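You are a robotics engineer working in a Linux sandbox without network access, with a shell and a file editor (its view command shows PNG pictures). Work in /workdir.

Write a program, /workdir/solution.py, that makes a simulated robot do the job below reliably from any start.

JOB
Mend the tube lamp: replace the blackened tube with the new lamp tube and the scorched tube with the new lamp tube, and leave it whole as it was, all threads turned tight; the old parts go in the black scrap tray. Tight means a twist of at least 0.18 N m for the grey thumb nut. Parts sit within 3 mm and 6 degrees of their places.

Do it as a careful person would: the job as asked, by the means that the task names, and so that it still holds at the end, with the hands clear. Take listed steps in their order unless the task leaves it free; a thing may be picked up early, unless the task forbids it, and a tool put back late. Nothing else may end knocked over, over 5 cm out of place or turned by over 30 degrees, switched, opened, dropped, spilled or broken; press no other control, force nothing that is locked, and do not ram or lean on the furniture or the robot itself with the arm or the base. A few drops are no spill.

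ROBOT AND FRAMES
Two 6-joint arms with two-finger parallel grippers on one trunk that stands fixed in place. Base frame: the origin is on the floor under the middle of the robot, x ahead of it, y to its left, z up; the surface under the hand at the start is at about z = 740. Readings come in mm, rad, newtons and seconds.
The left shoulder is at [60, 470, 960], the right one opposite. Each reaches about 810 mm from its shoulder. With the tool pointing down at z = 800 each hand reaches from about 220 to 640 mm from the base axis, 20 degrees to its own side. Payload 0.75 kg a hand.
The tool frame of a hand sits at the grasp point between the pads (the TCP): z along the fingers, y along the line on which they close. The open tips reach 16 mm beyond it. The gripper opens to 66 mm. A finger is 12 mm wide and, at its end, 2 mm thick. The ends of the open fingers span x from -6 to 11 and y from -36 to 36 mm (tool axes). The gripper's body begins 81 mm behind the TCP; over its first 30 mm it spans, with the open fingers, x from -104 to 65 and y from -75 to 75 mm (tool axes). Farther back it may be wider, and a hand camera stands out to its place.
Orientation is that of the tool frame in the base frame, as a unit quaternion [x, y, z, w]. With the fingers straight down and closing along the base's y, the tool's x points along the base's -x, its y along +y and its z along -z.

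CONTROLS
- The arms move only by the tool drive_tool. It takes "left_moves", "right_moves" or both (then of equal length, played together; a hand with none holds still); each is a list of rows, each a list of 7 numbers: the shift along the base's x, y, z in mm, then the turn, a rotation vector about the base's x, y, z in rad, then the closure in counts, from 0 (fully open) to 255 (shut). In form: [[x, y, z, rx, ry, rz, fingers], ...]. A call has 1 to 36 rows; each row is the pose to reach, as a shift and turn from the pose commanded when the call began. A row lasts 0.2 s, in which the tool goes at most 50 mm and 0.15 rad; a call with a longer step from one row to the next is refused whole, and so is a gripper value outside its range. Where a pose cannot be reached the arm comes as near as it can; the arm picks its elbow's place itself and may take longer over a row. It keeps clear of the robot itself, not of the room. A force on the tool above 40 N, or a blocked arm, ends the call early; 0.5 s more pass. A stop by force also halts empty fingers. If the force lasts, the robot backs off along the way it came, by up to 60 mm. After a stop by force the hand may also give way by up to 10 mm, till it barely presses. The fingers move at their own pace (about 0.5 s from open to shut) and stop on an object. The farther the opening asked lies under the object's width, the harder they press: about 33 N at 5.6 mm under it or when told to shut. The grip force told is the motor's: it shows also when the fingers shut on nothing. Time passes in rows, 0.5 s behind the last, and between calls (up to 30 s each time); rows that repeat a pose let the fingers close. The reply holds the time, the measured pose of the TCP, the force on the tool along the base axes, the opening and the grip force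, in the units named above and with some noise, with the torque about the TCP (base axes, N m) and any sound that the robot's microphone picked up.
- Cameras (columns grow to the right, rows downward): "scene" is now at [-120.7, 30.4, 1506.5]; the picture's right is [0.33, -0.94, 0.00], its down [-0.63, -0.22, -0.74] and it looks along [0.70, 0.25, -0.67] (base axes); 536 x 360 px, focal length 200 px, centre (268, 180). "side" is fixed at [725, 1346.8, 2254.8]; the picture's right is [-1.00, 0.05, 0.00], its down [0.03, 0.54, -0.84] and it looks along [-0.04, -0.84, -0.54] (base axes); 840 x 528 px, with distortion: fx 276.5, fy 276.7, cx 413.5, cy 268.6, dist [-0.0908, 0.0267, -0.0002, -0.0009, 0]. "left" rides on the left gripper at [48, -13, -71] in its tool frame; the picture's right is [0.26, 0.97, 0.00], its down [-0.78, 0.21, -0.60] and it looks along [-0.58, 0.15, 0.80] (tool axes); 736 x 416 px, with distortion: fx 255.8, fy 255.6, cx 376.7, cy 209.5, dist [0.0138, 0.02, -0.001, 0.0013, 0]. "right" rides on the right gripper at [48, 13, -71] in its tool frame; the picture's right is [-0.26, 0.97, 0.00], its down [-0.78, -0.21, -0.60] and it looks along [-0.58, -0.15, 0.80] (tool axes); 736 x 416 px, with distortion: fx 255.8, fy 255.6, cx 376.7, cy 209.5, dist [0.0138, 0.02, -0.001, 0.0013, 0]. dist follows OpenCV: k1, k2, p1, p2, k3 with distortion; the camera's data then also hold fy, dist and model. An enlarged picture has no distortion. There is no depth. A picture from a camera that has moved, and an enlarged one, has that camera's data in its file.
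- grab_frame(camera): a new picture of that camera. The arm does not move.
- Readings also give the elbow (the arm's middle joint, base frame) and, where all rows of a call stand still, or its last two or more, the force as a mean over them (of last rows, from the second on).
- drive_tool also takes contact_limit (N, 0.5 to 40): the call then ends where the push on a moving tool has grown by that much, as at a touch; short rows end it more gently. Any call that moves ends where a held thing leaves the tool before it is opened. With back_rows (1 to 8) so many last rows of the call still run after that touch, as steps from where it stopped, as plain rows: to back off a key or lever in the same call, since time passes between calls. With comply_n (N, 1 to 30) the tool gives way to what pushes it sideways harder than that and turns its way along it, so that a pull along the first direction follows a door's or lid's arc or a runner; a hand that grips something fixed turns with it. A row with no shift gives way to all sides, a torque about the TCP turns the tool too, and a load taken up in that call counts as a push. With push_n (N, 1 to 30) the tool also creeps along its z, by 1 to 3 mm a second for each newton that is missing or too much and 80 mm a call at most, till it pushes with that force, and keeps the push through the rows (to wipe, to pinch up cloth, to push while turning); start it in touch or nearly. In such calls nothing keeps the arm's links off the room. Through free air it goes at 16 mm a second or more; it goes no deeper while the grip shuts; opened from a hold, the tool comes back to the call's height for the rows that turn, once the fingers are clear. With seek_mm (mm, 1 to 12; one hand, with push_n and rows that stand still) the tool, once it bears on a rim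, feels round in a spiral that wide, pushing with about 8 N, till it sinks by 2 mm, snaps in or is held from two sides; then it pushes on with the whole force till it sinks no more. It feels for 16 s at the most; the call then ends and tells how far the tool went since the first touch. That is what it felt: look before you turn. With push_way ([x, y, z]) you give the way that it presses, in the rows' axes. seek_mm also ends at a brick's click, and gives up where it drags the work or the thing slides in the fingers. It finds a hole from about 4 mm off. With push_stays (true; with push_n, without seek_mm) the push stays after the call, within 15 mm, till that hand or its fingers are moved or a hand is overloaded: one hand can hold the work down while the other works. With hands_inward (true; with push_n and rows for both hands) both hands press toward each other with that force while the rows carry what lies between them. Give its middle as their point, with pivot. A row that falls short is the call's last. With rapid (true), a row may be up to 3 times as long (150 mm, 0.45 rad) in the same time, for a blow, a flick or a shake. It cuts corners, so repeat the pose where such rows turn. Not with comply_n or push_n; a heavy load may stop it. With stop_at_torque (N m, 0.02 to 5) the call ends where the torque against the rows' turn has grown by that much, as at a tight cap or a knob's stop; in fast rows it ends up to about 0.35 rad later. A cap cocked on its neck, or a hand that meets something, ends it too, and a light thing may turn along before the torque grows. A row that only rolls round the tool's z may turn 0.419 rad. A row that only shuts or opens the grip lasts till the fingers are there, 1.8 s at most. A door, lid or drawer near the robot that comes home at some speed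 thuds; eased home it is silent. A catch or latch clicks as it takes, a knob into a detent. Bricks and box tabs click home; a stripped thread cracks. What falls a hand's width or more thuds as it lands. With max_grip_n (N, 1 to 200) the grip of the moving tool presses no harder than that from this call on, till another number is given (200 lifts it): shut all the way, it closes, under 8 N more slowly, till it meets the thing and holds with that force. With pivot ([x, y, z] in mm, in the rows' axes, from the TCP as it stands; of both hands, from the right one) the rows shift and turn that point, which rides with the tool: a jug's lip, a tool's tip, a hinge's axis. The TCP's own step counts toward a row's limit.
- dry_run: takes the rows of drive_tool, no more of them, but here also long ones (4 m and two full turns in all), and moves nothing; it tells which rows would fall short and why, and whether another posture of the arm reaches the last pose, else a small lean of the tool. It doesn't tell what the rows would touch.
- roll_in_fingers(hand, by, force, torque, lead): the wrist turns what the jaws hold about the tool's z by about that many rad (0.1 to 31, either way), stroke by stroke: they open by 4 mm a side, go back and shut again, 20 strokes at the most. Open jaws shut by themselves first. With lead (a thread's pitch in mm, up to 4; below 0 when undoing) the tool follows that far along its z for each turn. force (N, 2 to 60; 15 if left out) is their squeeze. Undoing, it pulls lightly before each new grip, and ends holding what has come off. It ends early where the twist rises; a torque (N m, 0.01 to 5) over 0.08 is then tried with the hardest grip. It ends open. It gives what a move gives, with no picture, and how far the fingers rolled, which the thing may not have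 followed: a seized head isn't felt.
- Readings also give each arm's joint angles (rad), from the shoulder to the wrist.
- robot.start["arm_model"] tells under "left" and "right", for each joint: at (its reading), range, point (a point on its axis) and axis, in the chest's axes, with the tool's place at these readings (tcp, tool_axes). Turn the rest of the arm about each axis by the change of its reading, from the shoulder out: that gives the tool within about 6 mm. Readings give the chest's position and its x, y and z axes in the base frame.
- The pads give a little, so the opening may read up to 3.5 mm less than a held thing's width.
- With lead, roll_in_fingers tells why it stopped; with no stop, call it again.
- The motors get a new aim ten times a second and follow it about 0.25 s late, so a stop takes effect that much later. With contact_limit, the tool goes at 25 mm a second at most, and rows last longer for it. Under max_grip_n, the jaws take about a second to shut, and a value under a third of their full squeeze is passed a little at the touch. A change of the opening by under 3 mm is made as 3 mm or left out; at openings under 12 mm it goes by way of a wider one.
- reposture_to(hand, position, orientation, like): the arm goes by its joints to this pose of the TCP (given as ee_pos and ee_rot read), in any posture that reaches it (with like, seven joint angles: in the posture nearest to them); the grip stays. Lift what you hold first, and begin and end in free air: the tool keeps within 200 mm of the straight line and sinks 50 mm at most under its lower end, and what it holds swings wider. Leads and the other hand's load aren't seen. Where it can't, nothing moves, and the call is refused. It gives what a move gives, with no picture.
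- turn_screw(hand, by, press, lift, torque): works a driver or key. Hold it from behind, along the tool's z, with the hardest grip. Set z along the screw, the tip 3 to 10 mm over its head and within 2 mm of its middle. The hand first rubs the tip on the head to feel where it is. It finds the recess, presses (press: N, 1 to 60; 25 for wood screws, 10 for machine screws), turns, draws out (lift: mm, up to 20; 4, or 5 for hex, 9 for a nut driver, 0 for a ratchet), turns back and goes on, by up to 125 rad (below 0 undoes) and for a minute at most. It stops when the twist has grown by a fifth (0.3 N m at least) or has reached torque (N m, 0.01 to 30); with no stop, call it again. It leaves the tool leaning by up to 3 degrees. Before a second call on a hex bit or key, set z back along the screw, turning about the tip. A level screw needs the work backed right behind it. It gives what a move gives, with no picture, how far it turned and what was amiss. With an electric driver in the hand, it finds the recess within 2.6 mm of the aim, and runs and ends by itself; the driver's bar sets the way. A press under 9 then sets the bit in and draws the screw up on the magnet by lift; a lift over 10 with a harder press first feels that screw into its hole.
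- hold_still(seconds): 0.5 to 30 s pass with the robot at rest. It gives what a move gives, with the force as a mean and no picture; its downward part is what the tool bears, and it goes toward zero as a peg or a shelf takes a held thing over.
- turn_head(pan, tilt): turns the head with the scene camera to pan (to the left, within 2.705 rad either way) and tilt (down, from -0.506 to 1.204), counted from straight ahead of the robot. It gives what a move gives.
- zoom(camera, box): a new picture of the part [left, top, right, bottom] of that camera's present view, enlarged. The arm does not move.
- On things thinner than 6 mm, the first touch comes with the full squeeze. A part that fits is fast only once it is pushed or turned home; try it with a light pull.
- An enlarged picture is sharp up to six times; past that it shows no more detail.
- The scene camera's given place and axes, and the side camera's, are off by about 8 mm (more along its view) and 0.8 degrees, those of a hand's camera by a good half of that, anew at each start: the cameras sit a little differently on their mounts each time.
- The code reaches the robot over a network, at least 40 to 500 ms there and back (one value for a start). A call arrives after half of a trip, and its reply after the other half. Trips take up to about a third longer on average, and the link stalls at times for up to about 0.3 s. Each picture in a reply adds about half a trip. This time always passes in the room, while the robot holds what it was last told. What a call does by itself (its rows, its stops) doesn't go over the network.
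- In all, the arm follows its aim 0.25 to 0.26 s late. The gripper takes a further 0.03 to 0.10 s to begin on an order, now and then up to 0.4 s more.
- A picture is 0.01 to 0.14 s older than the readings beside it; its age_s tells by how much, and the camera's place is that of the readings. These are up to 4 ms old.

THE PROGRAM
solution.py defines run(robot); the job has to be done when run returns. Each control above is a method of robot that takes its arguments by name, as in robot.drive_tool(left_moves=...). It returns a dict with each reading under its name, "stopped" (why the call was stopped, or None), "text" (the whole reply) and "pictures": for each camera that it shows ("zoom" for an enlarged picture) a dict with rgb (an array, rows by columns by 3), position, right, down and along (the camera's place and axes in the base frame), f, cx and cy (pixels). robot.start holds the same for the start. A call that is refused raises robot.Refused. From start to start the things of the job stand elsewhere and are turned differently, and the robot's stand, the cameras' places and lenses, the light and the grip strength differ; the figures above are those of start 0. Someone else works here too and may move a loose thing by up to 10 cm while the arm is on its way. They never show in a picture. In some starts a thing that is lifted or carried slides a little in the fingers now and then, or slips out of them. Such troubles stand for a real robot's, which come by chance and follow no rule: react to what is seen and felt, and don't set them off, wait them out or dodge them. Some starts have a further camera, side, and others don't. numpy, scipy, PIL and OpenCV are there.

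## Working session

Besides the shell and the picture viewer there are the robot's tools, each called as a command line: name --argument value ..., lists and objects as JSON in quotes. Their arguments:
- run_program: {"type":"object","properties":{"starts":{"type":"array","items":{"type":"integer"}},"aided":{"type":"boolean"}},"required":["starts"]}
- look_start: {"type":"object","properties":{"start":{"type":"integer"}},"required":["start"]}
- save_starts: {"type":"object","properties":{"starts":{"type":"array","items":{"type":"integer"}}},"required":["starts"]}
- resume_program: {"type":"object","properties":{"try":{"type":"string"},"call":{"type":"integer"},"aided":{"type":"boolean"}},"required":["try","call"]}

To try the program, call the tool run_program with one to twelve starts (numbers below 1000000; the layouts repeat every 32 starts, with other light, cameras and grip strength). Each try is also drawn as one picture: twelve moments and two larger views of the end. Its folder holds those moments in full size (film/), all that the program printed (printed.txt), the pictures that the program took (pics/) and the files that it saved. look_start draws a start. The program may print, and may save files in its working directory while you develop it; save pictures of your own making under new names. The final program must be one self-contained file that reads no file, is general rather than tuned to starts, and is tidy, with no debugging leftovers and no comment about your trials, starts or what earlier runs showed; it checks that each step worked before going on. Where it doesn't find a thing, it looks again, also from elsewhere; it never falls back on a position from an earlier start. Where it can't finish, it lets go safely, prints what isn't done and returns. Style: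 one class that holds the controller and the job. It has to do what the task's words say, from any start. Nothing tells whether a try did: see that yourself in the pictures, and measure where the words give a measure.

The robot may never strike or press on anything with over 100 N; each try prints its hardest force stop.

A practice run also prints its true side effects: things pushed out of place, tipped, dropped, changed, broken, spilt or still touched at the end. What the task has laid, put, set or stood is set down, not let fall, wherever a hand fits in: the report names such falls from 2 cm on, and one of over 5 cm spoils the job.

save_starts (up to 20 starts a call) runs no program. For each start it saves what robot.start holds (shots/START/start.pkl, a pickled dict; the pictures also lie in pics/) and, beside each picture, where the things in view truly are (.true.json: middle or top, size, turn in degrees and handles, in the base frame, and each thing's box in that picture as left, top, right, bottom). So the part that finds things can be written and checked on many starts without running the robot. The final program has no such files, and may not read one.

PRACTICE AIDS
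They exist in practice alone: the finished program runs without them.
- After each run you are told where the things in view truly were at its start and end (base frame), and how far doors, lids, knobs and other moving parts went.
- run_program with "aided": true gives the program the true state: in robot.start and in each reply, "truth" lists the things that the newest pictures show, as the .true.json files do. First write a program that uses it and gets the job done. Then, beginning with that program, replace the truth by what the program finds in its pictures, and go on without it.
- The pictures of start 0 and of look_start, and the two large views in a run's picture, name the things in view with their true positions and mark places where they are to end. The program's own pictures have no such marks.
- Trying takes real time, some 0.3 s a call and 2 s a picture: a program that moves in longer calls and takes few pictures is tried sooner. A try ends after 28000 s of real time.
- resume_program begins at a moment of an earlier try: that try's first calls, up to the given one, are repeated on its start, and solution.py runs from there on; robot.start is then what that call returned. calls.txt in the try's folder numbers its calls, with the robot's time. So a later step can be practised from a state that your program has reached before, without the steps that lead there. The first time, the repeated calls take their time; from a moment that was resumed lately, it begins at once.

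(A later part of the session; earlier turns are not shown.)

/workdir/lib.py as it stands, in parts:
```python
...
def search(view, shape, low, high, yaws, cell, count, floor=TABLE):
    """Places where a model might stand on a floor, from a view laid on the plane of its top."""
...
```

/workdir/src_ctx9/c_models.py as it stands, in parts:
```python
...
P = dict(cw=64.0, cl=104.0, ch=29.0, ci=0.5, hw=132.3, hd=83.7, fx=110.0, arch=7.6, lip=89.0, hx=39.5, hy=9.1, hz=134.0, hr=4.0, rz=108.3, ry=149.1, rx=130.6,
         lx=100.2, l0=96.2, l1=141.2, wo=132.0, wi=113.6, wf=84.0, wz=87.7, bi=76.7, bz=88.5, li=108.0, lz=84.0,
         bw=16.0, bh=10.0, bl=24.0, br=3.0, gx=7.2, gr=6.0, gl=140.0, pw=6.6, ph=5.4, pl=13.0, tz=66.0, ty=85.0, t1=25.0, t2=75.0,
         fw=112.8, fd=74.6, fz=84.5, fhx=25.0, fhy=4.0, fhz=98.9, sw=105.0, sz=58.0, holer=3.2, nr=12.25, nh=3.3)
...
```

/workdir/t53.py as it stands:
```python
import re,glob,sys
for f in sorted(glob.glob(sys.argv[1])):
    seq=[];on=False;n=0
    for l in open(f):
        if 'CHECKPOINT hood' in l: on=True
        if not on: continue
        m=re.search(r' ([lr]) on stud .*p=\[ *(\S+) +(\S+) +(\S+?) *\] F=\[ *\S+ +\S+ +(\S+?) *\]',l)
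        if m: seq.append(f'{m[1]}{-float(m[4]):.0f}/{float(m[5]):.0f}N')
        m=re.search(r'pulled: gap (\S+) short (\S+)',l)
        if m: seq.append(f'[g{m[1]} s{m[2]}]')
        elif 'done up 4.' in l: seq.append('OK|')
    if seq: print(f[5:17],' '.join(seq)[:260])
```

```bash
cd /workdir && cp -r src src_ctx12; sed -n 276,345p runs/044_start213/out.txt | cut -c1-190
```

```text
  [607] l fix nut share 0.94 sup 33 sc 22 cov 0.93 sp 0.5 moved [-0.9 -1.3  1.5] [ 0.  -0.1  0. ]
  [609] l fix nut share 0.94 sup 33 sc 22 cov 0.93 sp 0.5 moved [ 0.2  0.1 -0.3] [ 0.  -0.1 -0. ]
  [611] l fix nut share 0.81 sup 34 sc 21 cov 0.81 sp 0.4 moved [-0.4  0.3  1. ] [ 0.1 -0.   0. ]
  [613] l fix nut share 0.93 sup 39 sc 27 cov 0.93 sp 0.4 moved [ 1.3  0.9 -2.7] [-0.2  0.  -0. ]
[615] l closed in t=1369 p=[0.8 1.3 1.4] F=[-4.  -1.4  2.3] Tz=-0.03 w=44.5 f=0.1
[616] l grasped nut t=1371 p=[ 1.7  0.1 17.1] F=[-2.  -0.3  4.7] Tz=-0.04 w=25.0 f=22.4
  [618] l held nut share 0.97 sup 34 sc 24 cov 0.81 sp 0.4 moved [1.  0.3 0. ] [ 0. -0.  0.]
  [620] l fix lamp share 0.97 sup 67 sc 48 cov 0.19 sp 1.2 moved [ 0.1  1.1 -0.3] [0.2 0.3 0.2]
  [622] l held nut share 0.97 sup 34 sc 24 cov 0.81 sp 0.4 moved [-0.1  0.2  0.2] [-0.1 -0.1 -0. ]
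  [623] l refine lamp share 0.92 sup 74 sc 49 cov 0.20 sp 1.0 moved [-0.2  0.6  0.6] [ 0.1 -0.1  0. ]
  [625] l refine lamp share 1.00 sup 35 sc 27 cov 0.10 sp 0.6 moved [ 0.2 -0.6  0.1] [-0.1 -0.2 -0.2]
[629] l over stud t=1392 p=[  1.1   0.7 -14.5] F=[-0.1  0.9  2.5] Tz=-0.03 w=25.0 f=22.1
[630] l on stud t=1395 p=[ 2.9  0.4 -8.7] F=[-3.9  0.6 14.1] Tz=0.07 w=25.0 f=22.8
[632] l started t=1400 p=[-2.3  4.2 -6.5] F=[-2.7 -2.2  5.5] Tz=0.07 w=24.8 f=21.8
[634] l pulled: gap 8.0 short -0.8 share 0.81 48 1.8 t=1401 p=[-1.9  1.2 31.2] F=[ 0.8  0.  -4.8] Tz=0.01 w=24.8 f=21.8
      loose 21.5 0.94 tight 17.7 0.89
  [637] l held nut share 0.89 sup 31 sc 18 cov 0.74 sp 0.4 moved [2.8 0.5 0.4] [0.1 0.3 0. ]
  [638] l refine lamp share 0.94 sup 76 sc 53 cov 0.21 sp 1.0 moved [-0.2  0.4 -0.5] [0.1 0.2 0.2]
  [640] l refine lamp share 1.00 sup 35 sc 27 cov 0.10 sp 0.6 moved [ 0.3 -0.2  0.3] [-0.1 -0.2 -0.3]
[641] l over stud t=1417 p=[  0.6   0.3 -15.1] F=[ 2.2 -1.   2. ] Tz=0.02 w=24.8 f=21.7
[642] l on stud t=1420 p=[ 1.9 -0.  -6.5] F=[-1.5 -0.7  8.7] Tz=0.02 w=24.7 f=21.4
[644] l started t=1425 p=[-2.4 -0.5 -3.8] F=[-8.9  4.9  9.7] Tz=-0.02 w=24.4 f=21.2
[646] l pulled: gap 7.5 short -0.2 share 0.85 51 1.7 t=1426 p=[ 2.1  0.5 30.2] F=[-0.5  0.4 -5.1] Tz=0.0 w=24.4 f=21.1
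  [649] l held nut share 0.56 sup 19 sc 5 cov 0.45 sp 0.6 moved [-0.1  1.3  0.6] [ 0.1 -0.   0. ]
  [650] l refine lamp share 0.92 sup 73 sc 48 cov 0.20 sp 1.0 moved [-0.4  0.3 -0.3] [0.  0.2 0.3]
  [652] l refine lamp share 1.00 sup 35 sc 27 cov 0.10 sp 0.6 moved [ 0.3 -0.4  0.5] [-0.1 -0.2 -0.2]
[655] l over stud t=1445 p=[ -0.5   1.  -15.3] F=[ 2.4 -1.7 -2.4] Tz=0.02 w=24.4 f=20.8
[656] l on stud t=1447 p=[ 0.9  0.2 -5.1] F=[ 0.5 -0.1  4.5] Tz=0.01 w=24.4 f=21.0
[658] l started t=1452 p=[-2.   0.3 -2.4] F=[-8.1  4.2  8.8] Tz=0.03 w=24.4 f=20.8
[660] l pulled: gap 6.6 short 0.9 share 0.83 50 1.7 t=1454 p=[ 1.3  1.9 28.5] F=[ 0.2 -0.4 -4.3] Tz=-0.07 w=24.4 f=21.2
Trying again: the nut doesn't take the thread
  [670] l fix lamp share 0.95 sup 69 sc 48 cov 0.20 sp 1.2 moved [-0.1  0.1 -0.6] [0.  0.1 0.2]
      loose 5.1 0.73 tight 2.0 0.50
  [672] l held nut share 0.50 sup 17 sc 2 cov 0.40 sp 0.6 moved [-0.7  1.6  0.5] [ 0.1 -0.1  0. ]
  [673] l refine lamp share 0.93 sup 75 sc 50 cov 0.21 sp 1.0 moved [0.  0.3 0.1] [0.  0.1 0. ]
  [675] l refine lamp share 1.00 sup 34 sc 26 cov 0.09 sp 0.6 moved [ 0.1 -0.3  0.5] [-0.  -0.2 -0.2]
[676] l over stud t=1487 p=[ -0.4  -0.4 -14.8] F=[-3.9  1.9  1.5] Tz=-0.02 w=24.4 f=20.0
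[677] l on stud t=1489 p=[ 0.2  0.1 -3.8] F=[-1.1  0.9  0.7] Tz=-0.06 w=24.4 f=21.3
[679] l started t=1494 p=[ 1.9 -2.2 -0.8] F=[-1.8  1.5  1.5] Tz=0.03 w=24.3 f=20.1
[681] l pulled: gap 7.9 short -0.7 share 0.86 51 1.7 t=1496 p=[ 1.2  2.3 29.6] F=[ 0.5  0.3 -5.2] Tz=0.04 w=24.3 f=20.4
      loose 1.9 0.50 tight -0.3 0.44
  [684] l held nut share 0.44 sup 15 sc -0 cov 0.36 sp 0.6 moved [-2.   0.7 -0.6] [0.1 0.1 0. ]
  [685] l refine lamp share 0.86 sup 65 sc 42 cov 0.18 sp 1.1 moved [-0.5  0.4 -0.5] [ 0.1  0.1 -0.1]
  [687] l refine lamp share 1.00 sup 33 sc 25 cov 0.09 sp 0.6 moved [ 0.6 -0.3  0.5] [-0.1 -0.1 -0. ]
[689] l over stud t=1513 p=[ -0.1  -0.4 -14.1] F=[ 0.2 -0.2  1.6] Tz=-0.01 w=24.3 f=20.3
[690] l on stud t=1515 p=[ 0.3  0.1 -5.1] F=[1.3 0.  3.3] Tz=0.02 w=24.3 f=20.0
[692] l started t=1520 p=[ 0.5 -1.6 -0.9] F=[-4.6  3.3  1.8] Tz=0.06 w=24.3 f=19.8
[694] l pulled: gap 7.0 short 0.5 share 0.84 49 1.7 t=1522 p=[ 0.1  2.5 28.3] F=[ 0.4  1.2 -5.5] Tz=-0.02 w=24.3 f=19.9
      loose 1.9 0.47 tight 0.2 0.41
  [697] l held nut share 0.41 sup 14 sc 0 cov 0.33 sp 0.6 moved [-2.3  0.4 -0.4] [0.2 0.1 0. ]
  [698] l refine lamp share 0.84 sup 67 sc 44 cov 0.19 sp 1.0 moved [-0.6  0.5 -0.3] [0.1 0.1 0.1]
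  [700] l refine lamp share 1.00 sup 32 sc 24 cov 0.09 sp 0.6 moved [ 0.7 -1.3  0.5] [-0.2 -0.1 -0.2]
[702] l over stud t=1540 p=[  0.4   0.  -14.6] F=[-2.2  1.5  0.8] Tz=0.02 w=24.3 f=20.1
[703] l on stud t=1542 p=[-0.   0.1 -4.6] F=[-0.1  0.4  2.2] Tz=0.01 w=24.3 f=20.6
[705] l started t=1547 p=[ 0.5 -2.1 -0.9] F=[-3.2  2.2  1. ] Tz=0.02 w=24.3 f=20.0
[707] l pulled: gap 5.9 short 1.7 share 0.86 51 1.7 t=1548 p=[ 0.5  2.  27.2] F=[ 0.8  0.9 -5.5] Tz=0.05 w=24.3 f=20.0
Trying again: the nut doesn't take the thread
  [717] l fix lamp share 0.96 sup 59 sc 42 cov 0.17 sp 1.0 moved [-0.3 -0.3  0.6] [0.2 0.  0.2]
      loose 2.3 0.50 tight 1.3 0.47
  [719] l held nut share 0.47 sup 16 sc 1 cov 0.38 sp 0.6 moved [-2.3  0.5 -0.4] [0.1 0.1 0. ]
  [720] l refine lamp share 0.97 sup 76 sc 53 cov 0.21 sp 1.0 moved [-0.1  0.2 -0.5] [-0.1  0.2  0.1]
  [722] l refine lamp share 1.00 sup 33 sc 25 cov 0.09 sp 0.6 moved [ 0.4  0.9 -0. ] [ 0.  -0.3 -0.1]
[723] l over stud t=1582 p=[ -0.4  -0.6 -15.3] F=[ 0.6 -0.2  2. ] Tz=-0.02 w=24.3 f=20.4
[724] l on stud t=1584 p=[-0.7 -0.2 -4.7] F=[ 1.9 -0.2  2.7] Tz=-0.04 w=24.3 f=20.4
[726] l started t=1589 p=[-0.7 -1.1 -1.3] F=[-4.3  1.5  0.6] Tz=-0.02 w=24.3 f=20.0
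[728] l pulled: gap 6.6 short 0.9 share 0.82 47 1.8 t=1591 p=[-1.1  1.6 28. ] F=[ 1.2 -0.9 -4.2] Tz=0.02 w=24.3 f=20.2
      loose 2.3 0.50 tight 1.0 0.44
  [731] l held nut share 0.44 sup 15 sc 1 cov 0.36 sp 0.6 moved [-2.3  0.5 -0.4] [0.1 0.1 0. ]
  [732] l refine lamp share 0.86 sup 66 sc 41 cov 0.18 sp 1.1 moved [-0.3  0.2 -0.3] [-0.1  0.1  0. ]
  [734] l refine lamp share 1.00 sup 34 sc 26 cov 0.09 sp 0.6 moved [ 0.1 -0.1  0.6] [ 0.1 -0.1 -0.1]
```

```bash
cd /workdir && python3 t53.py 'runs/04[024]_start*/out.txt' | cut -c1-330
```

```text
040_start160 l9/9N [g2.4 s6.2] OK| r10/14N r10/14N r9/13N [g-1.2 s4.6] OK|
040_start165 l5/4N [g-2.2 s6.0] OK| r10/2N r13/15N r13/15N r13/16N r13/12N r13/13N r13/15N r13/12N r8/12N [g1.2 s5.0] OK|
040_start167 l10/12N l5/9N [g-1.3 s4.4] OK| r7/-0N [g7.0 s6.2]
040_start168 l9/10N [g-1.5 s7.2] OK| r5/4N [g-1.5 s6.8] OK|
040_start170 l5/3N [g-0.5 s7.6] OK| r5/8N [g-1.3 s3.8] OK|
040_start172 l14/17N l9/9N [g3.1 s4.3] OK| r9/12N [g-1.3 s2.7] OK|
040_start173 l10/14N l10/14N l6/4N [g-0.7 s8.2] OK| r5/5N [g-1.8 s6.0] OK|
040_start174 l14/16N l8/14N [g0.2 s5.5] OK| l15/16N l15/12N l10/14N [g2.0 s5.0] OK|
040_start175 l9/14N [g2.3 s3.2] OK| l9/12N [g0.7 s5.5] OK|
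040_start176 l9/12N [g10.0 s-1.6] l10/11N l10/16N l10/13N l5/7N [g-0.4 s6.5] OK| l10/13N l10/11N l5/7N [g-0.9 s6.9] OK|
040_start177 l6/8N [g-0.4 s6.3] OK| r6/6N [g-1.1 s3.6] OK|
042_start185 l13/17N l13/20N l13/20N l13/21N l12/21N l12/21N l11/17N l12/19N l7/10N [g-2.1 s6.4] OK| l8/8N [g1.8 s3.1] OK|
042_start186 l14/17N l9/12N [g2.4 s3.0] OK| r10/15N r10/14N r10/14N r10/13N r10/13N r10/12N r10/7N r13/15N r12/15N r12/14N r12/14N r12/14N r12/10N r11/8N r12/11N r12/14N r12/13N r12/11N r12/10N r12/13N r12/13N r12/14N r12/9N r7/5N [g0.2 s2.5] OK|
042_start190 l8/7N [g2.0 s4.6] OK| r10/14N r10/13N r10/12N r10/14N r5/8N [g-1.1 s1.5] OK|
042_start191 l5/7N [g-1.7 s6.9] OK| r14/16N r9/9N [g0.9 s3.2] OK|
042_start199 l8/8N [g0.9 s2.5] OK| r8/14N [g1.5 s4.4] OK|
044_start200 l6/10N [g0.4 s4.7] OK| r5/5N [g-1.6 s5.0] OK|
044_start201 l6/7N [g-0.6 s7.1] OK| l9/12N [g0.2 s4.4] OK|
044_start203 l7/8N [g1.0 s6.8] OK| l10/13N l10/11N l10/15N l10/9N l9/13N [g6.5 s1.8]
044_start213 l9/14N [g8.0 s-0.8] l6/9N [g7.5 s-0.2] l5/4N [g6.6 s0.9] l4/1N [g7.9 s-0.7] l5/3N [g7.0 s0.5] l5/2N [g5.9 s1.7] l5/3N [g6.6 s0.9] l5/3N [g7.1 s0.8] l4/2N [g9.0 s-1.2] l5/2N [g6.2 s1.2] l5/2N [g6.4 s1.2] l5/3N [g6.1 s1.1] l5/3N [g7.1 s0.4] l4/3N [g6.9 s0.6] l5/
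044_start214 l11/15N l11/13N l11/14N l11/15N l10/15N l11/12N l6/4N [g-4.3 s8.9] OK| r5/4N [g7.3 s0.3] r7/4N [g11.2 s-3.7] r10/10N r10/13N r10/13N r10/11N r6/3N [g7.8 s-0.3] r6/8N [g9.1 s-1.3] r9/2N [g-2.1 s6.9] OK|
044_start219 l8/6N [g1.7 s4.9] OK| r10/7N r10/11N r10/12N r10/9N r10/10N r10/7N r10/11N r11/13N r11/12N r11/12N r11/8N r11/12N r11/13N r10/10N r11/13N r11/9N r11/13N r11/12N r11/13N r11/7N r11/10N r11/11N r10/11N r10/7N r11/10N r11/13N r11/8N r10/7N r11/12N r10/8N r6/5N [g
044_start225 l6/4N [g-1.3 s7.4] OK| r10/12N r10/10N r10/13N r9/10N r10/13N r4/6N [g-1.4 s2.0] OK|
044_start243 l10/10N l10/10N l10/13N l5/4N [g-1.9 s7.9] OK| r4/11N [g-1.9 s10.0] OK|
```

```bash
cd /workdir && awk '/CHECKPOINT hood/{f=1} f' runs/044_start214/out.txt | grep -E "\] r " | grep -v "refine lamp" | cut -c1-150 | head -60
```

```text
  [707] r fix nut share 1.00 sup 34 sc 24 cov 1.00 sp 0.4 moved [-0.6  0.5 -2.8] [-0. -0. -0.]
  [709] r fix nut share 0.96 sup 33 sc 23 cov 0.95 sp 0.4 moved [0.1 0.2 0.6] [-0. -0. -0.]
  [711] r fix nut share 1.00 sup 41 sc 30 cov 1.00 sp 0.4 moved [ 1. -1. -1.] [-0.  0. -0.]
  [713] r fix nut share 0.93 sup 39 sc 28 cov 0.93 sp 0.3 moved [ 0.  -0.   0.9] [ 0. -0. -0.]
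[714] r closed in t=1690 p=[-0.8 -0.5 -0.5] F=[ 3.8  0.7 -4.8] Tz=0.02 w=44.4 f=0.1
[715] r grasped nut t=1692 p=[ 2.6 -0.5 20.2] F=[ 5.5  2.5 -0.1] Tz=0.05 w=24.9 f=22.0
  [717] r held nut share 0.94 sup 33 sc 23 cov 0.79 sp 0.3 moved [ 0.3 -0.6  0.7] [-0.2 -0.2 -0. ]
  [719] r fix lamp share 0.98 sup 159 sc 112 cov 0.47 sp 0.2 moved [-0.6  1.1  1.4] [-0.  -0.4 -0.2]
  [721] r held nut share 0.94 sup 33 sc 24 cov 0.79 sp 0.3 moved [-0.1 -0.3  0.5] [ 0.1 -0.1  0. ]
[729] r over stud t=1718 p=[ -0.1   0.3 -16.7] F=[-0.8 -1.8 -3.3] Tz=0.01 w=24.9 f=21.6
[730] r on stud t=1721 p=[-0.   0.7 -5.3] F=[-4.7 -7.9  3.5] Tz=0.01 w=24.6 f=21.4
[732] r started t=1727 p=[-0.4  0.6 -5.2] F=[5.9 6.9 0.8] Tz=0.02 w=24.4 f=21.1
[734] r pulled: gap 7.3 short 0.3 share 0.91 61 0.8 t=1728 p=[-1.7 -1.  32.3] F=[-0.7 -1.2 -2.8] Tz=-0.01 w=24.4 f=21.3
  [737] r held nut share 0.91 sup 31 sc 23 cov 0.74 sp 0.6 moved [ 2.  -0.6  0.6] [ 0.4  6.2 -0. ]
[741] r over stud t=1747 p=[  0.3   0.5 -14.9] F=[0.8 1.4 2. ] Tz=0.0 w=24.4 f=21.5
[742] r on stud t=1749 p=[-0.3  0.6 -7.4] F=[0.6 2.6 3.5] Tz=0.02 w=24.4 f=20.9
[744] r started t=1754 p=[-0.7  0.6 -5.4] F=[6.1 8.8 0.4] Tz=0.01 w=24.4 f=21.0
[746] r pulled: gap 11.2 short -3.7 share 0.93 63 0.7 t=1756 p=[-0.7 -1.5 35.6] F=[-1.7 -3.7 -2.3] Tz=0.02 w=24.4 f=20.8
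  [749] r held nut share 0.91 sup 31 sc 22 cov 0.74 sp 0.5 moved [-0.3 -0.5  0.3] [ 0.1 -0.   0. ]
[756] r over stud t=1779 p=[ -0.    0.4 -16.2] F=[-1.4 -1.2  1.6] Tz=-0.02 w=24.4 f=21.0
[757] r on stud t=1781 p=[ 0.1  0.3 -9.6] F=[ 0.1 -1.1 10.3] Tz=0.01 w=24.4 f=20.8
[759] r over stud t=1784 p=[  0.1   1.1 -15. ] F=[ 8.6 13.  -1.1] Tz=0.0 w=24.4 f=21.3
[760] r on stud t=1787 p=[  1.2   1.3 -10.1] F=[ 1.9  2.6 13.2] Tz=-0.02 w=24.4 f=20.9
[762] r over stud t=1790 p=[  1.2   0.3 -14.8] F=[-4.7 -7.4 -0.6] Tz=-0.02 w=24.4 f=20.9
[763] r on stud t=1792 p=[  1.8   0.2 -10.3] F=[ 2.6  3.3 13.3] Tz=0.01 w=24.4 f=21.0
[768] r over stud t=1800 p=[ -0.   -1.9 -15.1] F=[-5.5 -7.1 -0.2] Tz=0.0 w=24.4 f=21.2
[769] r on stud t=1802 p=[ -0.7  -1.4 -10. ] F=[-5.3 -5.9 11.1] Tz=-0.04 w=24.4 f=21.3
[772] r over stud t=1807 p=[ -0.7  -0.7 -15.5] F=[-4.6 -7.3 -0.3] Tz=0.03 w=24.4 f=20.8
[773] r on stud t=1809 p=[-0.9  0.5 -5.9] F=[ 0.1 -0.2  3.2] Tz=0.02 w=24.4 f=21.6
[775] r started t=1814 p=[-1.   0.5 -5.8] F=[2.3 2.2 1. ] Tz=0.07 w=24.4 f=20.7
[777] r pulled: gap 7.8 short -0.3 share 0.94 62 0.8 t=1816 p=[-2.3 -1.1 31.9] F=[ 1.2  1.7 -4. ] Tz=-0.01 w=24.4 f=21.2
  [787] r fix lamp share 0.98 sup 162 sc 116 cov 0.47 sp 0.2 moved [ 0.2 -0.3 -0.2] [-0.1 -0.4  0. ]
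  [789] r held nut share 0.94 sup 32 sc 24 cov 0.76 sp 0.6 moved [ 0.8 -0.3  0.4] [ 0.2  6.1 -0. ]
[795] r over stud t=1857 p=[ -0.5   0.1 -14.5] F=[-6.2 -9.5 -0.9] Tz=0.02 w=24.4 f=20.9
[796] r on stud t=1859 p=[-0.1  0.6 -6.3] F=[1.4 1.7 8.3] Tz=0.02 w=24.4 f=21.0
[798] r started t=1865 p=[-0.5  0.6 -6.3] F=[5.9 7.7 2.9] Tz=0.0 w=24.4 f=21.2
[800] r pulled: gap 9.1 short -1.3 share 0.95 63 0.8 t=1866 p=[-2.2 -0.3 32.5] F=[-0.8 -1.9 -2.9] Tz=0.01 w=24.4 f=21.2
  [803] r held nut share 0.94 sup 32 sc 23 cov 0.76 sp 0.4 moved [-0.1 -0.3  0.1] [0.1 0.  0. ]
[810] r over stud t=1889 p=[  0.4  -0.3 -15.3] F=[ 8.5 12.8  0.1] Tz=-0.03 w=24.4 f=21.1
[811] r on stud t=1892 p=[ 0.1  0.2 -9. ] F=[2.7 3.4 2.2] Tz=0.0 w=24.4 f=21.0
[813] r started t=1897 p=[-0.2  0.2 -4.7] F=[ 7.3 10.6 -0.3] Tz=0.04 w=24.4 f=21.0
[815] r pulled: gap -2.1 short 6.9 share 0.92 57 0.8 t=1899 p=[-4.6 -1.4 24.2] F=[  2.3   1.4 -13.2] Tz=0.06 w=24.4 f=20.8
  [823] r fix lamp share 0.95 sup 208 sc 144 cov 0.61 sp 0.2 moved [ 1.3 -1.5 -0.4] [-0.  -0.4  0.2]
  [825] r fix lamp share 0.93 sup 194 sc 132 cov 0.56 sp 0.2 moved [-0.5  0.4  0.3] [ 0.1  0.1 -0. ]
  [827] r fix lamp share 0.90 sup 176 sc 116 cov 0.50 sp 0.2 moved [-0.1  0.4 -0.2] [-0.  0.  0.]
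[827] r closed in t=1924 p=[0.3 0.1 0.3] F=[0.9 0.5 2.1] Tz=0.01 w=44.4 f=0.0
[834] r done up 4.57 twist 0.05 t=1941 p=[-2.4 -1.8 23. ] F=[1.2 0.6 0.1] Tz=0.06 w=24.9 f=9.2
[841] r done up 3.64 twist 0.04 t=1957 p=[-1.8 -1.7 23.6] F=[ 7.6 12.1 -0.6] Tz=0.0 w=24.9 f=9.6
[848] r done up 2.72 twist 0.08 t=1974 p=[-1.7 -1.8 21. ] F=[ 9.  11.6  0.4] Tz=0.01 w=24.9 f=9.9
[854] r done up 1.79 twist 0.01 t=1989 p=[-1.6 -1.2 21.5] F=[ 8.4 10.4 -0.4] Tz=0.05 w=24.9 f=9.6
[860] r done up 0.86 twist 0.04 t=2004 p=[-2.4 -1.  20. ] F=[ 7.7 10.7 -0.3] Tz=0.01 w=25.1 f=9.9
[866] r done up -0.07 twist 0.18 t=2020 p=[-1.4 -1.2 19.2] F=[ 4.2  4.9 -0.5] Tz=0.18 w=25.1 f=10.0
  [873] r fix lamp share 0.89 sup 211 sc 136 cov 0.60 sp 0.2 moved [ 0.1 -0.6 -0.4] [ 0.1 -0.3  0.2]
  [875] r fix lamp share 0.84 sup 181 sc 113 cov 0.51 sp 0.2 moved [0.2 1.2 0.7] [-0.   0.  -0.1]
  [877] r fix lamp share 0.84 sup 173 sc 109 cov 0.49 sp 0.1 moved [-0.2 -0.1 -0.1] [-0.   0.  -0.1]
[877] r closed in t=2047 p=[-0.2 -0.3 -0.5] F=[0.5 0.7 3. ] Tz=0.05 w=44.9 f=0.1
[880] r tighten 8.0 twist 0.30 idle 0.00 t=2057 p=[ 1.2 -0.4 17.9] F=[ 7.4 10.3 -0.8] Tz=0.29 w=24.4 f=32.8
[881] r tighten 6.0 twist 0.26 idle 0.00 t=2059 p=[ 0.7  1.3 17.8] F=[ 4.3  5.5 -0.2] Tz=0.35 w=24.4 f=32.9
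[882] r tighten 4.0 twist 0.28 idle 0.00 t=2060 p=[ 0.5  1.5 18. ] F=[-2.5 -1.7 -7.4] Tz=0.31 w=24.4 f=33.6
[883] r tighten 2.0 twist 0.33 idle 0.00 t=2062 p=[ 0.6  1.5 18. ] F=[-3.4 -3.  -7.2] Tz=0.36 w=24.4 f=33.0
```

```bash
cd /workdir && for f in runs/04[024]_start*/out.txt; do grep -A1 " started " $f | grep -v '^--' | paste - - | awk -v r=$(echo $f | cut -c6-17) '{print r, $0}' | sed -E 's/t=[0-9]+ //g; s/Tz=[^ ]+ //g; s/share.*//; s/\[[0-9]+\] //g; s/ +/ /g' | head -3; done | cut -c1-140; grep -n "def pinch" -A8 src/a_geo.py; grep -n "^PAD\|^TIPS\|^STIFF\|^REACH" src/a_geo.py
```

```text
040_start160 l started p=[ 5.9 -3.4 -7.8] F=[0.2 2.3 1.8] w=23.5 f=20.0	l pulled: gap 2.4 short 6.2 
040_start160 r started p=[ 0.3 -0.9 -4.3] F=[ 4. 7.1 -5.6] w=24.2 f=21.1	r pulled: gap -1.2 short 4.6 
040_start165 l started p=[ 0.5 -0.2 -4.3] F=[ 3.4 -2.7 -2.2] w=24.9 f=22.5	l pulled: gap -2.2 short 6.0 
040_start165 r started p=[ 1.9 0.7 -7.5] F=[-4.4 -5.9 3.6] w=24.3 f=22.2	r pulled: gap 1.2 short 5.0 
040_start167 l started p=[ 0.3 -1.1 -4.2] F=[ 5.8 -5.7 0.4] w=25.1 f=22.2	l pulled: gap -1.3 short 4.4 
040_start167 r started p=[-3. 4. -8.2] F=[ 1.2 7.8 -1.4] w=24.4 f=21.1	 <702> right hand out of reach, approached as far as the arm can: row
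040_start168 l started p=[ 0.4 -0.8 -4.1] F=[ 4.6 -4.8 -1.4] w=24.6 f=22.1	l pulled: gap -1.5 short 7.2 
040_start168 r started p=[-0.5 0.6 -4. ] F=[1.5 2.9 0.1] w=25.0 f=22.7	r pulled: gap -1.5 short 6.8 
040_start170 l started p=[ 0.5 -1.3 -4. ] F=[-5. 4.1 5.5] w=24.9 f=23.5	l pulled: gap -0.5 short 7.6 
040_start170 r started p=[-0.6 -0.1 -3.9] F=[ 1.9 2.2 -1. ] w=24.4 f=22.1	r pulled: gap -1.3 short 3.8 
040_start172 l started p=[ 2.9 -0.5 -7.8] F=[10.7 -5.9 0. ] w=24.9 f=22.2	l pulled: gap 3.1 short 4.3 
040_start172 r started p=[-1. 0.6 -4.5] F=[5.7 6.3 2.1] w=24.4 f=22.0	r pulled: gap -1.3 short 2.7 
040_start173 l started p=[ 0.2 -1.3 -4.3] F=[-4.1 3.5 10.4] w=25.0 f=22.3	l pulled: gap -0.7 short 8.2 
040_start173 r started p=[-0.9 0.2 -3.5] F=[ 3. 2.9 -1.2] w=25.0 f=23.1	r pulled: gap -1.8 short 6.0 
040_start174 l started p=[ 1.7 -1.5 -6.9] F=[ 5.2 -3.1 0.3] w=24.3 f=22.3	l pulled: gap 0.2 short 5.5 
040_start174 l started p=[ 0.8 -0.6 -8.4] F=[ 4. -4.1 0.1] w=25.0 f=22.6	l pulled: gap 2.0 short 5.0 
040_start175 l started p=[ 0.7 -2. -7.3] F=[ 6.5 -3.7 1.6] w=25.0 f=22.4	l pulled: gap 2.3 short 3.2 
040_start175 l started p=[ 1. -0.4 -8. ] F=[ 5.5 -8.6 -0.1] w=24.2 f=22.3	l pulled: gap 0.7 short 5.5 
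040_start176 l started p=[ 1. 1.7 -9.2] F=[ 5.9 -3.1 1.9] w=24.6 f=21.4	l pulled: gap 10.0 short -1.6 
040_start176 l started p=[ 0.1 -1.6 -4.5] F=[ 2.4 -1.3 1.2] w=24.6 f=21.5	l pulled: gap -0.4 short 6.5 
040_start176 l started p=[-0.8 -0.3 -3.7] F=[ 1.7 -3.5 0.8] w=25.0 f=22.6	l pulled: gap -0.9 short 6.9 
040_start177 l started p=[-0.1 -0.7 -4.5] F=[ 1.8 -1.5 0. ] w=24.8 f=22.4	l pulled: gap -0.4 short 6.3 
040_start177 r started p=[-0.2 0.5 -4.5] F=[6.3 7.8 2.8] w=24.5 f=22.8	r pulled: gap -1.1 short 3.6 
042_start185 l started p=[ 2.2 -0.9 -5.8] F=[-6.3 5. 4.6] w=24.3 f=23.1	l pulled: gap -2.1 short 6.4 
042_start185 l started p=[ 0.9 -0.8 -7. ] F=[ 2.3 -4.7 -1.4] w=25.0 f=25.1	l pulled: gap 1.8 short 3.1 
042_start186 l started p=[ 3.1 -0.2 -7.9] F=[ 9.7 -6.8 -0.3] w=24.2 f=22.7	l pulled: gap 2.4 short 3.0 
042_start186 r started p=[-1.4 -0.3 -5.6] F=[5.4 5.9 1.8] w=24.4 f=21.8	r pulled: gap 0.2 short 2.5 
042_start190 l started p=[ 2.1 -1.7 -7. ] F=[ 4.4 -2. -0.2] w=24.8 f=22.5	l pulled: gap 2.0 short 4.6 
042_start190 r started p=[-0.8 -1.1 -4.3] F=[2.3 0.9 0.9] w=24.4 f=22.6	r pulled: gap -1.1 short 1.5 
042_start191 l started p=[ 0.1 0.2 -3.7] F=[ 1.5 -2.2 -1.1] w=24.3 f=22.0	l pulled: gap -1.7 short 6.9 
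042_start191 r started p=[ 1.8 1.8 -7.5] F=[ 4.7 5.9 -5.8] w=24.3 f=22.0	r pulled: gap 0.9 short 3.2 
042_start199 l started p=[ 1. 0.1 -6.8] F=[ 5.5 -5.4 0.2] w=24.8 f=21.7	l pulled: gap 0.9 short 2.5 
042_start199 r started p=[-0.3 0.4 -7.1] F=[ -5.6 -10. 6.6] w=24.3 f=20.3	r pulled: gap 1.5 short 4.4 
044_start200 l started p=[ 0.7 -1.1 -5.2] F=[ 4.5 -2.4 -0.4] w=24.5 f=21.9	l pulled: gap 0.4 short 4.7 
044_start200 r started p=[ 0.1 0.1 -4. ] F=[-0.2 -0.6 7.6] w=25.0 f=22.4	r pulled: gap -1.6 short 5.0 
044_start201 l started p=[ 0.5 -1.4 -5.4] F=[-7.8 4. 6.6] w=25.0 f=22.1	l pulled: gap -0.6 short 7.1 
044_start201 l started p=[ 2.1 -0.5 -8. ] F=[ 6.1 -7.1 0.1] w=24.2 f=22.4	l pulled: gap 0.2 short 4.4 
044_start203 l started p=[ 0.3 -0.9 -6.3] F=[-3.1 1.8 6.5] w=25.0 f=22.4	l pulled: gap 1.0 short 6.8 
044_start203 l started p=[-0.1 5.9 -9.3] F=[ 3.7 -6.6 2.8] w=25.0 f=23.0	l pulled: gap 6.5 short 1.8 
044_start213 l started p=[-2.3 4.2 -6.5] F=[-2.7 -2.2 5.5] w=24.8 f=21.8	l pulled: gap 8.0 short -0.8 
044_start213 l started p=[-2.4 -0.5 -3.8] F=[-8.9 4.9 9.7] w=24.4 f=21.2	l pulled: gap 7.5 short -0.2 
044_start213 l started p=[-2. 0.3 -2.4] F=[-8.1 4.2 8.8] w=24.4 f=20.8	l pulled: gap 6.6 short 0.9 
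044_start214 l started p=[ 1.2 0. -4.6] F=[-7.8 4.7 5.5] w=24.4 f=21.8	l pulled: gap -4.3 short 8.9 
044_start214 r started p=[-0.4 0.6 -5.2] F=[5.9 6.9 0.8] w=24.4 f=21.1	r pulled: gap 7.3 short 0.3 
044_start214 r started p=[-0.7 0.6 -5.4] F=[6.1 8.8 0.4] w=24.4 f=21.0	r pulled: gap 11.2 short -3.7 
044_start219 l started p=[ 1.9 0.1 -6.8] F=[ 9.6 -6.2 -0.5] w=24.4 f=21.3	l pulled: gap 1.7 short 4.9 
044_start219 r started p=[-1.1 -0.9 -4.5] F=[-0.4 0.8 -1.4] w=24.8 f=22.0	r pulled: gap -0.5 short 4.0 
044_start225 l started p=[ 0.9 0.1 -4.7] F=[-0.9 1. 10.4] w=24.5 f=22.5	l pulled: gap -1.3 short 7.4 
044_start225 r started p=[-1.4 -1.2 -3.2] F=[1.9 2.5 0.9] w=24.8 f=22.9	r pulled: gap -1.4 short 2.0 
044_start243 l started p=[-1.3 -1. -3.7] F=[ 1.5 -0.9 0.2] w=24.4 f=22.3	l pulled: gap -1.9 short 7.9 
044_start243 r started p=[-0.7 -0.7 -3.3] F=[2.8 4.7 3.2] w=24.6 f=22.0	r pulled: gap -1.9 short 10.0 
92:def pinch(point, heading, lean=0.0):
93-    """Tool pose with the pads' middle over a point and the lowest fingertip at its height."""
94-    pose = hand([0, 0, 0], heading, lean)
95-    pad, low = apply(pose, PAD), apply(pose, TIPS)[:, 2].min()
96-    return shift(*(np.asarray(point) - [pad[0], pad[1], low])) @ pose
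97-
98-
99-def between_pads(held):
100-    """A thing's pose in the tool frame once the fingers have centred and squared it."""
15:PAD, TIPS = np.array([1.7, 0, 9]), np.array([[-1.3, 0, 16], [8.3, 0, 16]])
125:STIFFNESS = np.array([62.0, 300, 300, 60, 160, 9])
```

```bash
cd /workdir && cat > t58.py <<'E'
import re,glob
import numpy as np
rows=[]
for f in sorted(glob.glob('runs/04[024]_start*/out.txt')):
    L=open(f).read().split('\n'); seq=[]
    for i,l in enumerate(L):
        if ' pulled: ' in l and ' undone ' in L[i-1]:
            h=float(re.search(r'undone ([\d.]+)',L[i-1])[1]); P=lambda s:np.array(re.search(r'p=\[([^\]]*)\]',s)[1].split(),float)
            F=np.array(re.search(r'F=\[([^\]]*)\]',l)[1].split(),float)
            g,s,sh,sup,sp=map(float,re.search(r'gap (\S+) short (\S+) share (\S+) (\S+) (\S+)',l).groups())
            rise=P(l)[2]-P(L[i-1])[2]; lamp=8-s-g
            last=not any(' undone ' in x for x in L[i+1:i+4])
            rows.append((last,rise-lamp,rise,lamp,sh,sp,h,F[2],f[5:17],l.split()[1]))
for last in (0,1):
    r=sorted(x for x in rows if x[0]==last)
    print(last,len(r),np.percentile([x[1] for x in r],[0,5,25,50,75,95,100]).round(1))
    for x in (r[:8] if last else r[-14:]): print('  gap %.1f rise %.1f lamp %.1f share %.2f sp %.1f h %.1f F %.1f'%x[1:8],*x[8:])
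print(sorted(x[5] for x in rows)[-20:],sorted(x[4] for x in rows)[:10])
E
python3 t58.py
```

```text
0 142 [-4.1 -0.6 -0.1  0.2  0.6  1.1  6. ]
  gap 0.9 rise 3.0 lamp 2.1 share 0.95 sp 1.3 h 5.6 F -12.8 044_start219 r
  gap 0.9 rise 5.7 lamp 4.8 share 0.92 sp 0.3 h 4.6 F -11.2 040_start175 l
  gap 0.9 rise 6.7 lamp 5.8 share 0.97 sp 1.2 h 5.6 F -11.8 044_start225 r
  gap 0.9 rise 6.0 lamp 5.1 share 0.90 sp 1.5 h 5.6 F -10.9 042_start211 r
  gap 1.0 rise 2.2 lamp 1.2 share 0.91 sp 1.1 h 4.6 F -12.6 040_start160 r
  gap 1.0 rise 2.8 lamp 1.8 share 0.87 sp 1.5 h 5.5 F -12.5 040_start172 r
  gap 1.1 rise 3.4 lamp 2.3 share 0.83 sp 1.6 h 5.6 F -7.5 042_start186 r
  gap 1.1 rise 6.3 lamp 5.2 share 0.86 sp 1.5 h 5.6 F -11.7 042_start193 r
  gap 1.3 rise 4.6 lamp 3.3 share 0.88 sp 1.5 h 4.6 F -11.9 042_start211 r
  gap 1.3 rise 6.0 lamp 4.7 share 0.86 sp 1.8 h 5.6 F -9.7 044_start215 l
  gap 1.4 rise 3.3 lamp 1.9 share 0.82 sp 1.0 h 5.6 F -10.8 040_start179 r
  gap 2.3 rise 6.4 lamp 4.1 share 0.93 sp 0.3 h 5.6 F -9.8 040_start175 l
  gap 3.0 rise 3.2 lamp 0.2 share 0.94 sp 1.0 h 5.6 F -4.6 042_start199 l
  gap 6.0 rise 6.0 lamp 0.0 share 0.84 sp 1.1 h 5.6 F -4.3 040_start177 l
1 72 [ 4.3  5.6  7.4  8.   8.9 10.3 11.7]
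  gap 4.3 rise 8.7 lamp 4.4 share 0.90 sp 0.6 h 6.5 F -2.4 042_start183 l
  gap 4.4 rise 6.3 lamp 1.9 share 0.84 sp 1.8 h 6.5 F -4.3 044_start215 l
  gap 5.2 rise 7.8 lamp 2.6 share 0.82 sp 1.8 h 6.5 F -4.6 040_start176 l
  gap 5.3 rise 7.3 lamp 2.0 share 0.83 sp 0.3 h 6.5 F -5.1 040_start176 l
  gap 5.9 rise 5.6 lamp -0.3 share 0.91 sp 0.9 h 6.5 F -4.2 042_start186 l
  gap 6.0 rise 6.1 lamp 0.1 share 0.90 sp 1.7 h 6.5 F -4.1 044_start214 r
  gap 6.2 rise 5.4 lamp -0.8 share 0.88 sp 1.5 h 6.5 F -3.3 042_start211 r
  gap 6.4 rise 6.0 lamp -0.4 share 0.86 sp 1.6 h 6.5 F -4.5 044_start220 l
[1.7, 1.7, 1.7, 1.7, 1.8, 1.8, 1.8, 1.8, 1.8, 1.8, 1.8, 1.8, 1.9, 1.9, 1.9, 1.9, 1.9, 2.0, 2.0, 3.0] [0.78, 0.79, 0.79, 0.79, 0.81, 0.81, 0.81, 0.82, 0.82, 0.82]
```

```bash
cd /workdir && sed -n 60,254p src/a_geo.py
```

```text
def norm(vector):
    return float(np.linalg.norm(vector))


def unit(vectors):
    return vectors / (np.linalg.norm(vectors, axis=-1, keepdims=True) + 1e-12)


def yaw_of(pose):
    return np.degrees(np.arctan2(pose[1, 0], pose[0, 0]))


def tipped(x, y, z, front=0.0, left=0.0):
    """A plate's pose from its seat, with its front and its left side lowered by so many degrees."""
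    return shift(x, y, z) @ about(84 * Z, turn(X, front) @ turn(Y, -left))


def on_table(x, y, yaw):
    return shift(x, y, TABLE) @ turn(Z, yaw)


def levelled(pose, point):
    """The pose, turned level about a point of its own frame."""
    return shift(*apply(pose, point)) @ turn(Z, yaw_of(pose)) @ shift(*-point)


def hand(point, heading, lean=0.0):
    """Tool pose, fingers down; the camera looks, and the fingers lean, toward the heading."""
    return shift(*point) @ turn(Z, heading) @ turn(Y, 180 - lean)


def pinch(point, heading, lean=0.0):
    """Tool pose with the pads' middle over a point and the lowest fingertip at its height."""
    pose = hand([0, 0, 0], heading, lean)
    pad, low = apply(pose, PAD), apply(pose, TIPS)[:, 2].min()
    return shift(*(np.asarray(point) - [pad[0], pad[1], low])) @ pose


def between_pads(held):
    """A thing's pose in the tool frame once the fingers have centred and squared it."""
    k = abs(held[1, :3]).argmax()
    held = about(PAD, rotation(np.cross(held[:3, k], Y * np.sign(held[1, k])))) @ held
    return shift(y=-held[1, 3]) @ held


def lattice(low, high, pitch):
    """Points that fill a box."""
    ticks = (np.linspace(a, b, int((b - a) / pitch) + 2) for a, b in zip(low, high))
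    return np.stack(np.meshgrid(*ticks), -1).reshape(-1, len(low))


def shortlist(costs):
    """Some indices by rising cost, close together among the cheapest and ever farther apart."""
    return np.argsort(costs)[np.unique(np.geomspace(1, len(costs), 30).astype(int)) - 1] if len(costs) else []


def ease(count):
    return (1 - np.cos(np.pi * np.arange(1, count + 1) / count)) / 2


# ---------------------------------------------------------------- the arms

UPPER, OFFSET, FOREARM, WRIST, REACH = 300.0, 59.7, 300.0, 199.7, 603.0
JOINTS = [0, 1, 3, 4, 5, 6]
STIFFNESS = np.array([62.0, 300, 300, 60, 160, 9])
JOINT_LOW = np.array([-2.6, -1.4, 0.40, -1.9, 0.25, -2.97])
JOINT_HIGH = np.array([2.6, 1.17, 2.90, 1.9, 2.13, 2.97])
JOINT_END = 3.0
HAND_BOXES = (((-29, -45, -70), (27, 45, -35)), ((-30, -78, -97), (30, 78, -70)), ((30, -36, -100), (65, 36, -62)),
              ((-104, -35, -140), (-30, 35, -85)), ((-36, -42, -240), (36, 42, -97)))
HAND_POINTS = np.concatenate([lattice(*box, 22) for box in HAND_BOXES])


def chain(arm, q):
    """The frames of the six joints and of the tool."""
    frames = [shift(*arm.shoulder) @ rotation(arm.sign * q[0] * Z)]
    for step, axis, angle in ((shift(), Y, q[1]), (shift(OFFSET, 0, UPPER), Y, q[2]),
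                              (shift(z=FOREARM), arm.sign * Z, q[3]), (shift(), Y, q[4]),
                              (shift(), arm.sign * Z, q[5]), (shift(z=WRIST), Z, 0.0)):
        frames.append(frames[-1] @ step @ rotation(axis * angle))
    return frames


def forward(arm, q):
    return chain(arm, q)[-1]


def jacobian(arm, q):
    frames = chain(arm, q)
    roll = arm.sign * Z
    axes = [f[:3, :3] @ a for f, a in zip(frames, (roll, Y, Y, roll, Y, roll))]
    return np.array([np.r_[np.cross(a, frames[-1][:3, 3] - f[:3, 3]), a]
                     for f, a in zip(frames, axes)]).T


def solve(arm, pose):
    """Joint angles for a tool pose, or for a stack of poses; one too far away gives a straight elbow."""
    wrist = pose[..., :3, 3] - WRIST * pose[..., :3, 2] - arm.shoulder
    azimuth = np.arctan2(wrist[..., 1], wrist[..., 0])
    upper, kink = np.hypot(OFFSET, UPPER), np.arctan2(OFFSET, UPPER)
    elbow = np.arccos(np.clip(((wrist ** 2).sum(-1) - upper ** 2 - FOREARM ** 2) / (2 * upper * FOREARM), -1, 1))
    lift = (np.arctan2(np.hypot(wrist[..., 0], wrist[..., 1]), wrist[..., 2])
            - np.arctan2(FOREARM * np.sin(elbow), upper + FOREARM * np.cos(elbow)))
    forearm = Rotation.from_euler("ZY", np.stack([azimuth, lift + elbow], -1)).as_matrix()
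    m = np.moveaxis(forearm.swapaxes(-1, -2) @ pose[..., :3, :3], (-2, -1), (0, 1))
    return np.stack([arm.sign * azimuth, lift - kink, elbow + kink, arm.sign * np.arctan2(m[1, 2], m[0, 2]),
                     np.arccos(np.clip(m[2, 2], -1, 1)), arm.sign * np.arctan2(m[2, 1], -m[2, 0])], -1)


def gravity(q):
    """Levers of the arm's own weight at each joint, in m."""
    fore = np.sin(q[1] + q[2])
    grip = fore * np.cos(q[4]) + np.cos(q[1] + q[2]) * np.sin(q[4]) * np.cos(q[3])
    elbow = 0.3 * fore + 0.07 * grip
    return np.array([0, 0.3 * np.sin(q[1]) + 0.06 * np.cos(q[1]) + elbow * 0.7, elbow,
                     0.3 * fore * np.sin(q[4]) * np.sin(q[3]), 0.3 * grip, 0])


def hand_points(poses):
    poses = np.array(poses)
    return HAND_POINTS @ poses[:, :3, :3].swapaxes(1, 2) + poses[:, None, :3, 3]


def hand_gaps(poses, others):
    """How far a hand at each of a stack of poses stays from one at any of the other poses, up to 60 mm."""
    distances, _ = KDTree(hand_points(others).reshape(-1, 3)).query(hand_points(poses), distance_upper_bound=60)
    return np.minimum(distances.min(1), 60)


def facing(arm, poses):
    """The poses' places, turned about the vertical so that their x points away from the arm's shoulder."""
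    outward = unit((poses[..., :3, 3] - arm.shoulder) * [1, 1, 0])
    result = poses.copy()
    result[..., :3, :3] = np.stack([outward, np.cross(Z, outward), 0 * outward + Z], -1)
    return result


def waist_lever(arm, poses):
    """The lever that a push along a pose's y has about the arm's first joint, which is the softest."""
    return abs(np.cross(poses[..., :3, 3] - arm.shoulder, poses[..., :3, 1])[..., 2])


def stretch(arm, poses):
    """The wrist's distance from the shoulder."""
    return np.linalg.norm(poses[..., :3, 3] - WRIST * poses[..., :3, 2] - arm.shoulder, axis=-1)


def within_reach(arm, pose):
    """The pose, drawn in level toward the shoulder as far as the arm's length demands."""
    wrist = apply(pose, -WRIST * Z) - arm.shoulder
    excess = norm(wrist[:2]) - np.sqrt(max((REACH - 4) ** 2 - wrist[2] ** 2, 0))
    return shift(*-max(excess, 0) * unit(wrist[:2])) @ pose


# ---------------------------------------------------------------- the map of the table

MAP_LOW, MAP_HIGH, MAP_CELL = np.array([150.0, -750.0]), np.array([900.0, 950.0]), 5.0
MAP_POINTS = np.dstack([*np.meshgrid(*(np.arange(a, b, MAP_CELL) for a, b in zip(MAP_LOW, MAP_HIGH))),
                        np.full(((MAP_HIGH - MAP_LOW) / MAP_CELL).astype(int)[::-1], TABLE)])


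def corners(low, high):
    return np.array([[x, y, z] for x in (low[0], high[0]) for y in (low[1], high[1]) for z in (low[2], high[2])], float)


def footprint(pose, box, grow=0.0):
    cells = (apply(pose, corners(*np.array(box) + [[-grow], [grow]]))[:, :2] - MAP_LOW) / MAP_CELL
    covered = np.zeros(MAP_POINTS.shape[:2], np.uint8)
    return cv2.fillConvexPoly(covered, cv2.convexHull(cells.round().astype(np.int32)), 1) > 0


def depths(region):
    """How far each cell lies inside a region of the map; below zero outside it."""
    inside = np.pad(region, 1).astype(np.uint8)
    distance = cv2.distanceTransform(inside, cv2.DIST_L2, 5) - cv2.distanceTransform(1 - inside, cv2.DIST_L2, 5)
    return distance[1:-1, 1:-1] * MAP_CELL


def map_values(field, points):
    cells = np.clip(((points[..., :2] - MAP_LOW) / MAP_CELL).round().astype(int), 0, np.array(field.shape[::-1]) - 1)
    return field[cells[..., 1], cells[..., 0]]


def least(field, poses, box):
    """The least value of a map under a box, for each of a stack of poses."""
    points = lattice(box[0][:2], box[1][:2], 30) @ poses[:, :2, :2].swapaxes(1, 2) + poses[:, None, :2, 3]
    return map_values(field, points).min(1)


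def arrange(points, yaws):
    """A stack of level poses: each of the points with each of the yaws."""
    poses = np.repeat([turn(Z, yaw) for yaw in yaws], len(points), 0)
    poses[:, :3, 3] = np.tile(points, (len(yaws), 1))
    return poses
```

```bash
cd /workdir && grep -h "^holder" runs/044_start*/out.txt | awk '{print}' | sed -n 1,200p | awk 'NR%2==0' | head -26; grep -E "holder|holding|push |pulled \[|snap|CHECKP" runs/044_start220/out.txt | cut -c1-170 | sed -n 5,24p; grep CHECKP runs/044_start202/out.txt
```

```text
holder 0 [ -1. 113.] (40, 40, 150) 33.0 0.36
holder 2 [ 80. 112.] (40, 50, 90) 30.0 0.51
holder 0 [ 37. 118.] (20, 40, 0) 33.0 0.11
holder 2 [112. 132.] (40, 40, 0) 31.0 0.28
holder 0 [ -2. 128.] (40, 40, 150) 30.0 0.2
holder 2 [112. 132.] (40, 40, 0) 32.0 0.49
holder 0 [ -1. 105.] (20, 40, 150) 31.0 0.25
holder 2 [ 80. 119.] (20, 50, 90) 30.0 0.09
holder 0 [ 36. 110.] (20, 40, 0) 36.0 0.33
holder 2 [116. 130.] (20, 40, -90) 31.0 0.2
holder 0 [ 36. 110.] (20, 40, 0) 38.0 0.22
holder 2 [116. 130.] (20, 40, -90) 32.0 0.27
holder 0 [ 36. 110.] (20, 40, 0) 35.0 0.28
holder 2 [116. 130.] (20, 40, -90) 30.0 0.23
holder 0 [ -2. 120.] (20, 40, 150) 29.0 0.35
holder 2 [113. 123.] (20, 40, 0) 33.0 0.15
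holder 0 [ 37. 111.] (20, 40, 0) 31.0 0.3
holder 2 [115. 118.] (40, 40, 90) 32.0 0.42
holder 0 [ 37. 125.] (20, 40, 0) 31.0 0.23
holder 0 [ 37. 110.] (20, 40, 0) 34.0 0.35
holder 2 [116. 118.] (40, 40, 90) 33.0 0.47
holder 0 [ 37. 125.] (0, 40, 0) 31.0 0.22
holder 2 [ 79. 118.] (40, 50, 90) 31.0 0.4
CHECKPOINT open_up 262 565.4
holder 0 [ 37. 125.] (20, 40, 0) 31.0 0.23
[281] r holding t=602 p=[-3.   2.2  0.2] F=[-5.8 -1.8 22.3] Tz=0.07 w=0.0 f=22.0
[295] l pulled [ -3.2 -19.9  -2.3] t=623 p=[-78.2  51.8  74.3] F=[ 5.3 -5.5 -4. ] Tz=0.14 w=30.8 f=31.4
holder 0 [ 37. 133.] (20, 40, 0) 36.0 0.2
[353] r holding t=752 p=[-1.   0.7 -0. ] F=[ 1.6 -5.5 30. ] Tz=-0.03 w=0.0 f=22.0
[375] l push 0 [-0.  -0.2  0.4] t=779 p=[-75.1  71.   77.7] F=[-15.8   2.5   4.5] Tz=0.18 w=31.0 f=31.3
[379] l push 4 [ 0.  -0.3  0.6] t=784 p=[-75.1  71.1  77.8] F=[-14.8   4.4   3.5] Tz=-0.33 w=31.0 f=31.1
[383] l push 7 [ 0.  -0.5  0.7] t=788 p=[-75.1  71.   77.8] F=[-17.1   2.2   9.6] Tz=-0.11 w=31.0 f=30.9
[387] l push 10 [-0.2 -0.2  0.5] t=793 p=[-75.   71.5  77.6] F=[-11.3  -1.1   5.1] Tz=-0.32 w=31.0 f=31.5
[391] l push 12 [-0.1 -0.2  0.6] t=798 p=[-74.9  71.7  77.4] F=[-13.   -1.2   9.9] Tz=-0.19 w=31.0 f=31.0
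[395] l push 14 [0.  7.5 0.5] t=803 p=[-74.7  79.9  76.9] F=[-8.1 -4.1  9.6] Tz=-0.23 w=31.0 f=30.7
[399] l push 16 [-0.3  8.3  0.6] t=808 p=[-75.1  81.2  76.6] F=[-6.  -5.4  6.2] Tz=-0.06 w=31.0 f=31.1
[403] l push 18 [-3.3 11.7  0.2] t=814 p=[-78.6  84.4  76.3] F=[ 1.1 -7.7  0.1] Tz=-0.24 w=31.1 f=31.6
[407] l push 20 [-5.4 12.3  0.3] t=820 p=[-80.4  85.4  76. ] F=[  6.9 -11.1  -4.5] Tz=-0.35 w=31.3 f=31.0
CHECKPOINT survey 68 133.4
CHECKPOINT map_table 68 133.4
CHECKPOINT arrange_bench 87 201.7
CHECKPOINT nuts 218 495.5
CHECKPOINT open_up 262 602.2
CHECKPOINT black 385 879.4
```

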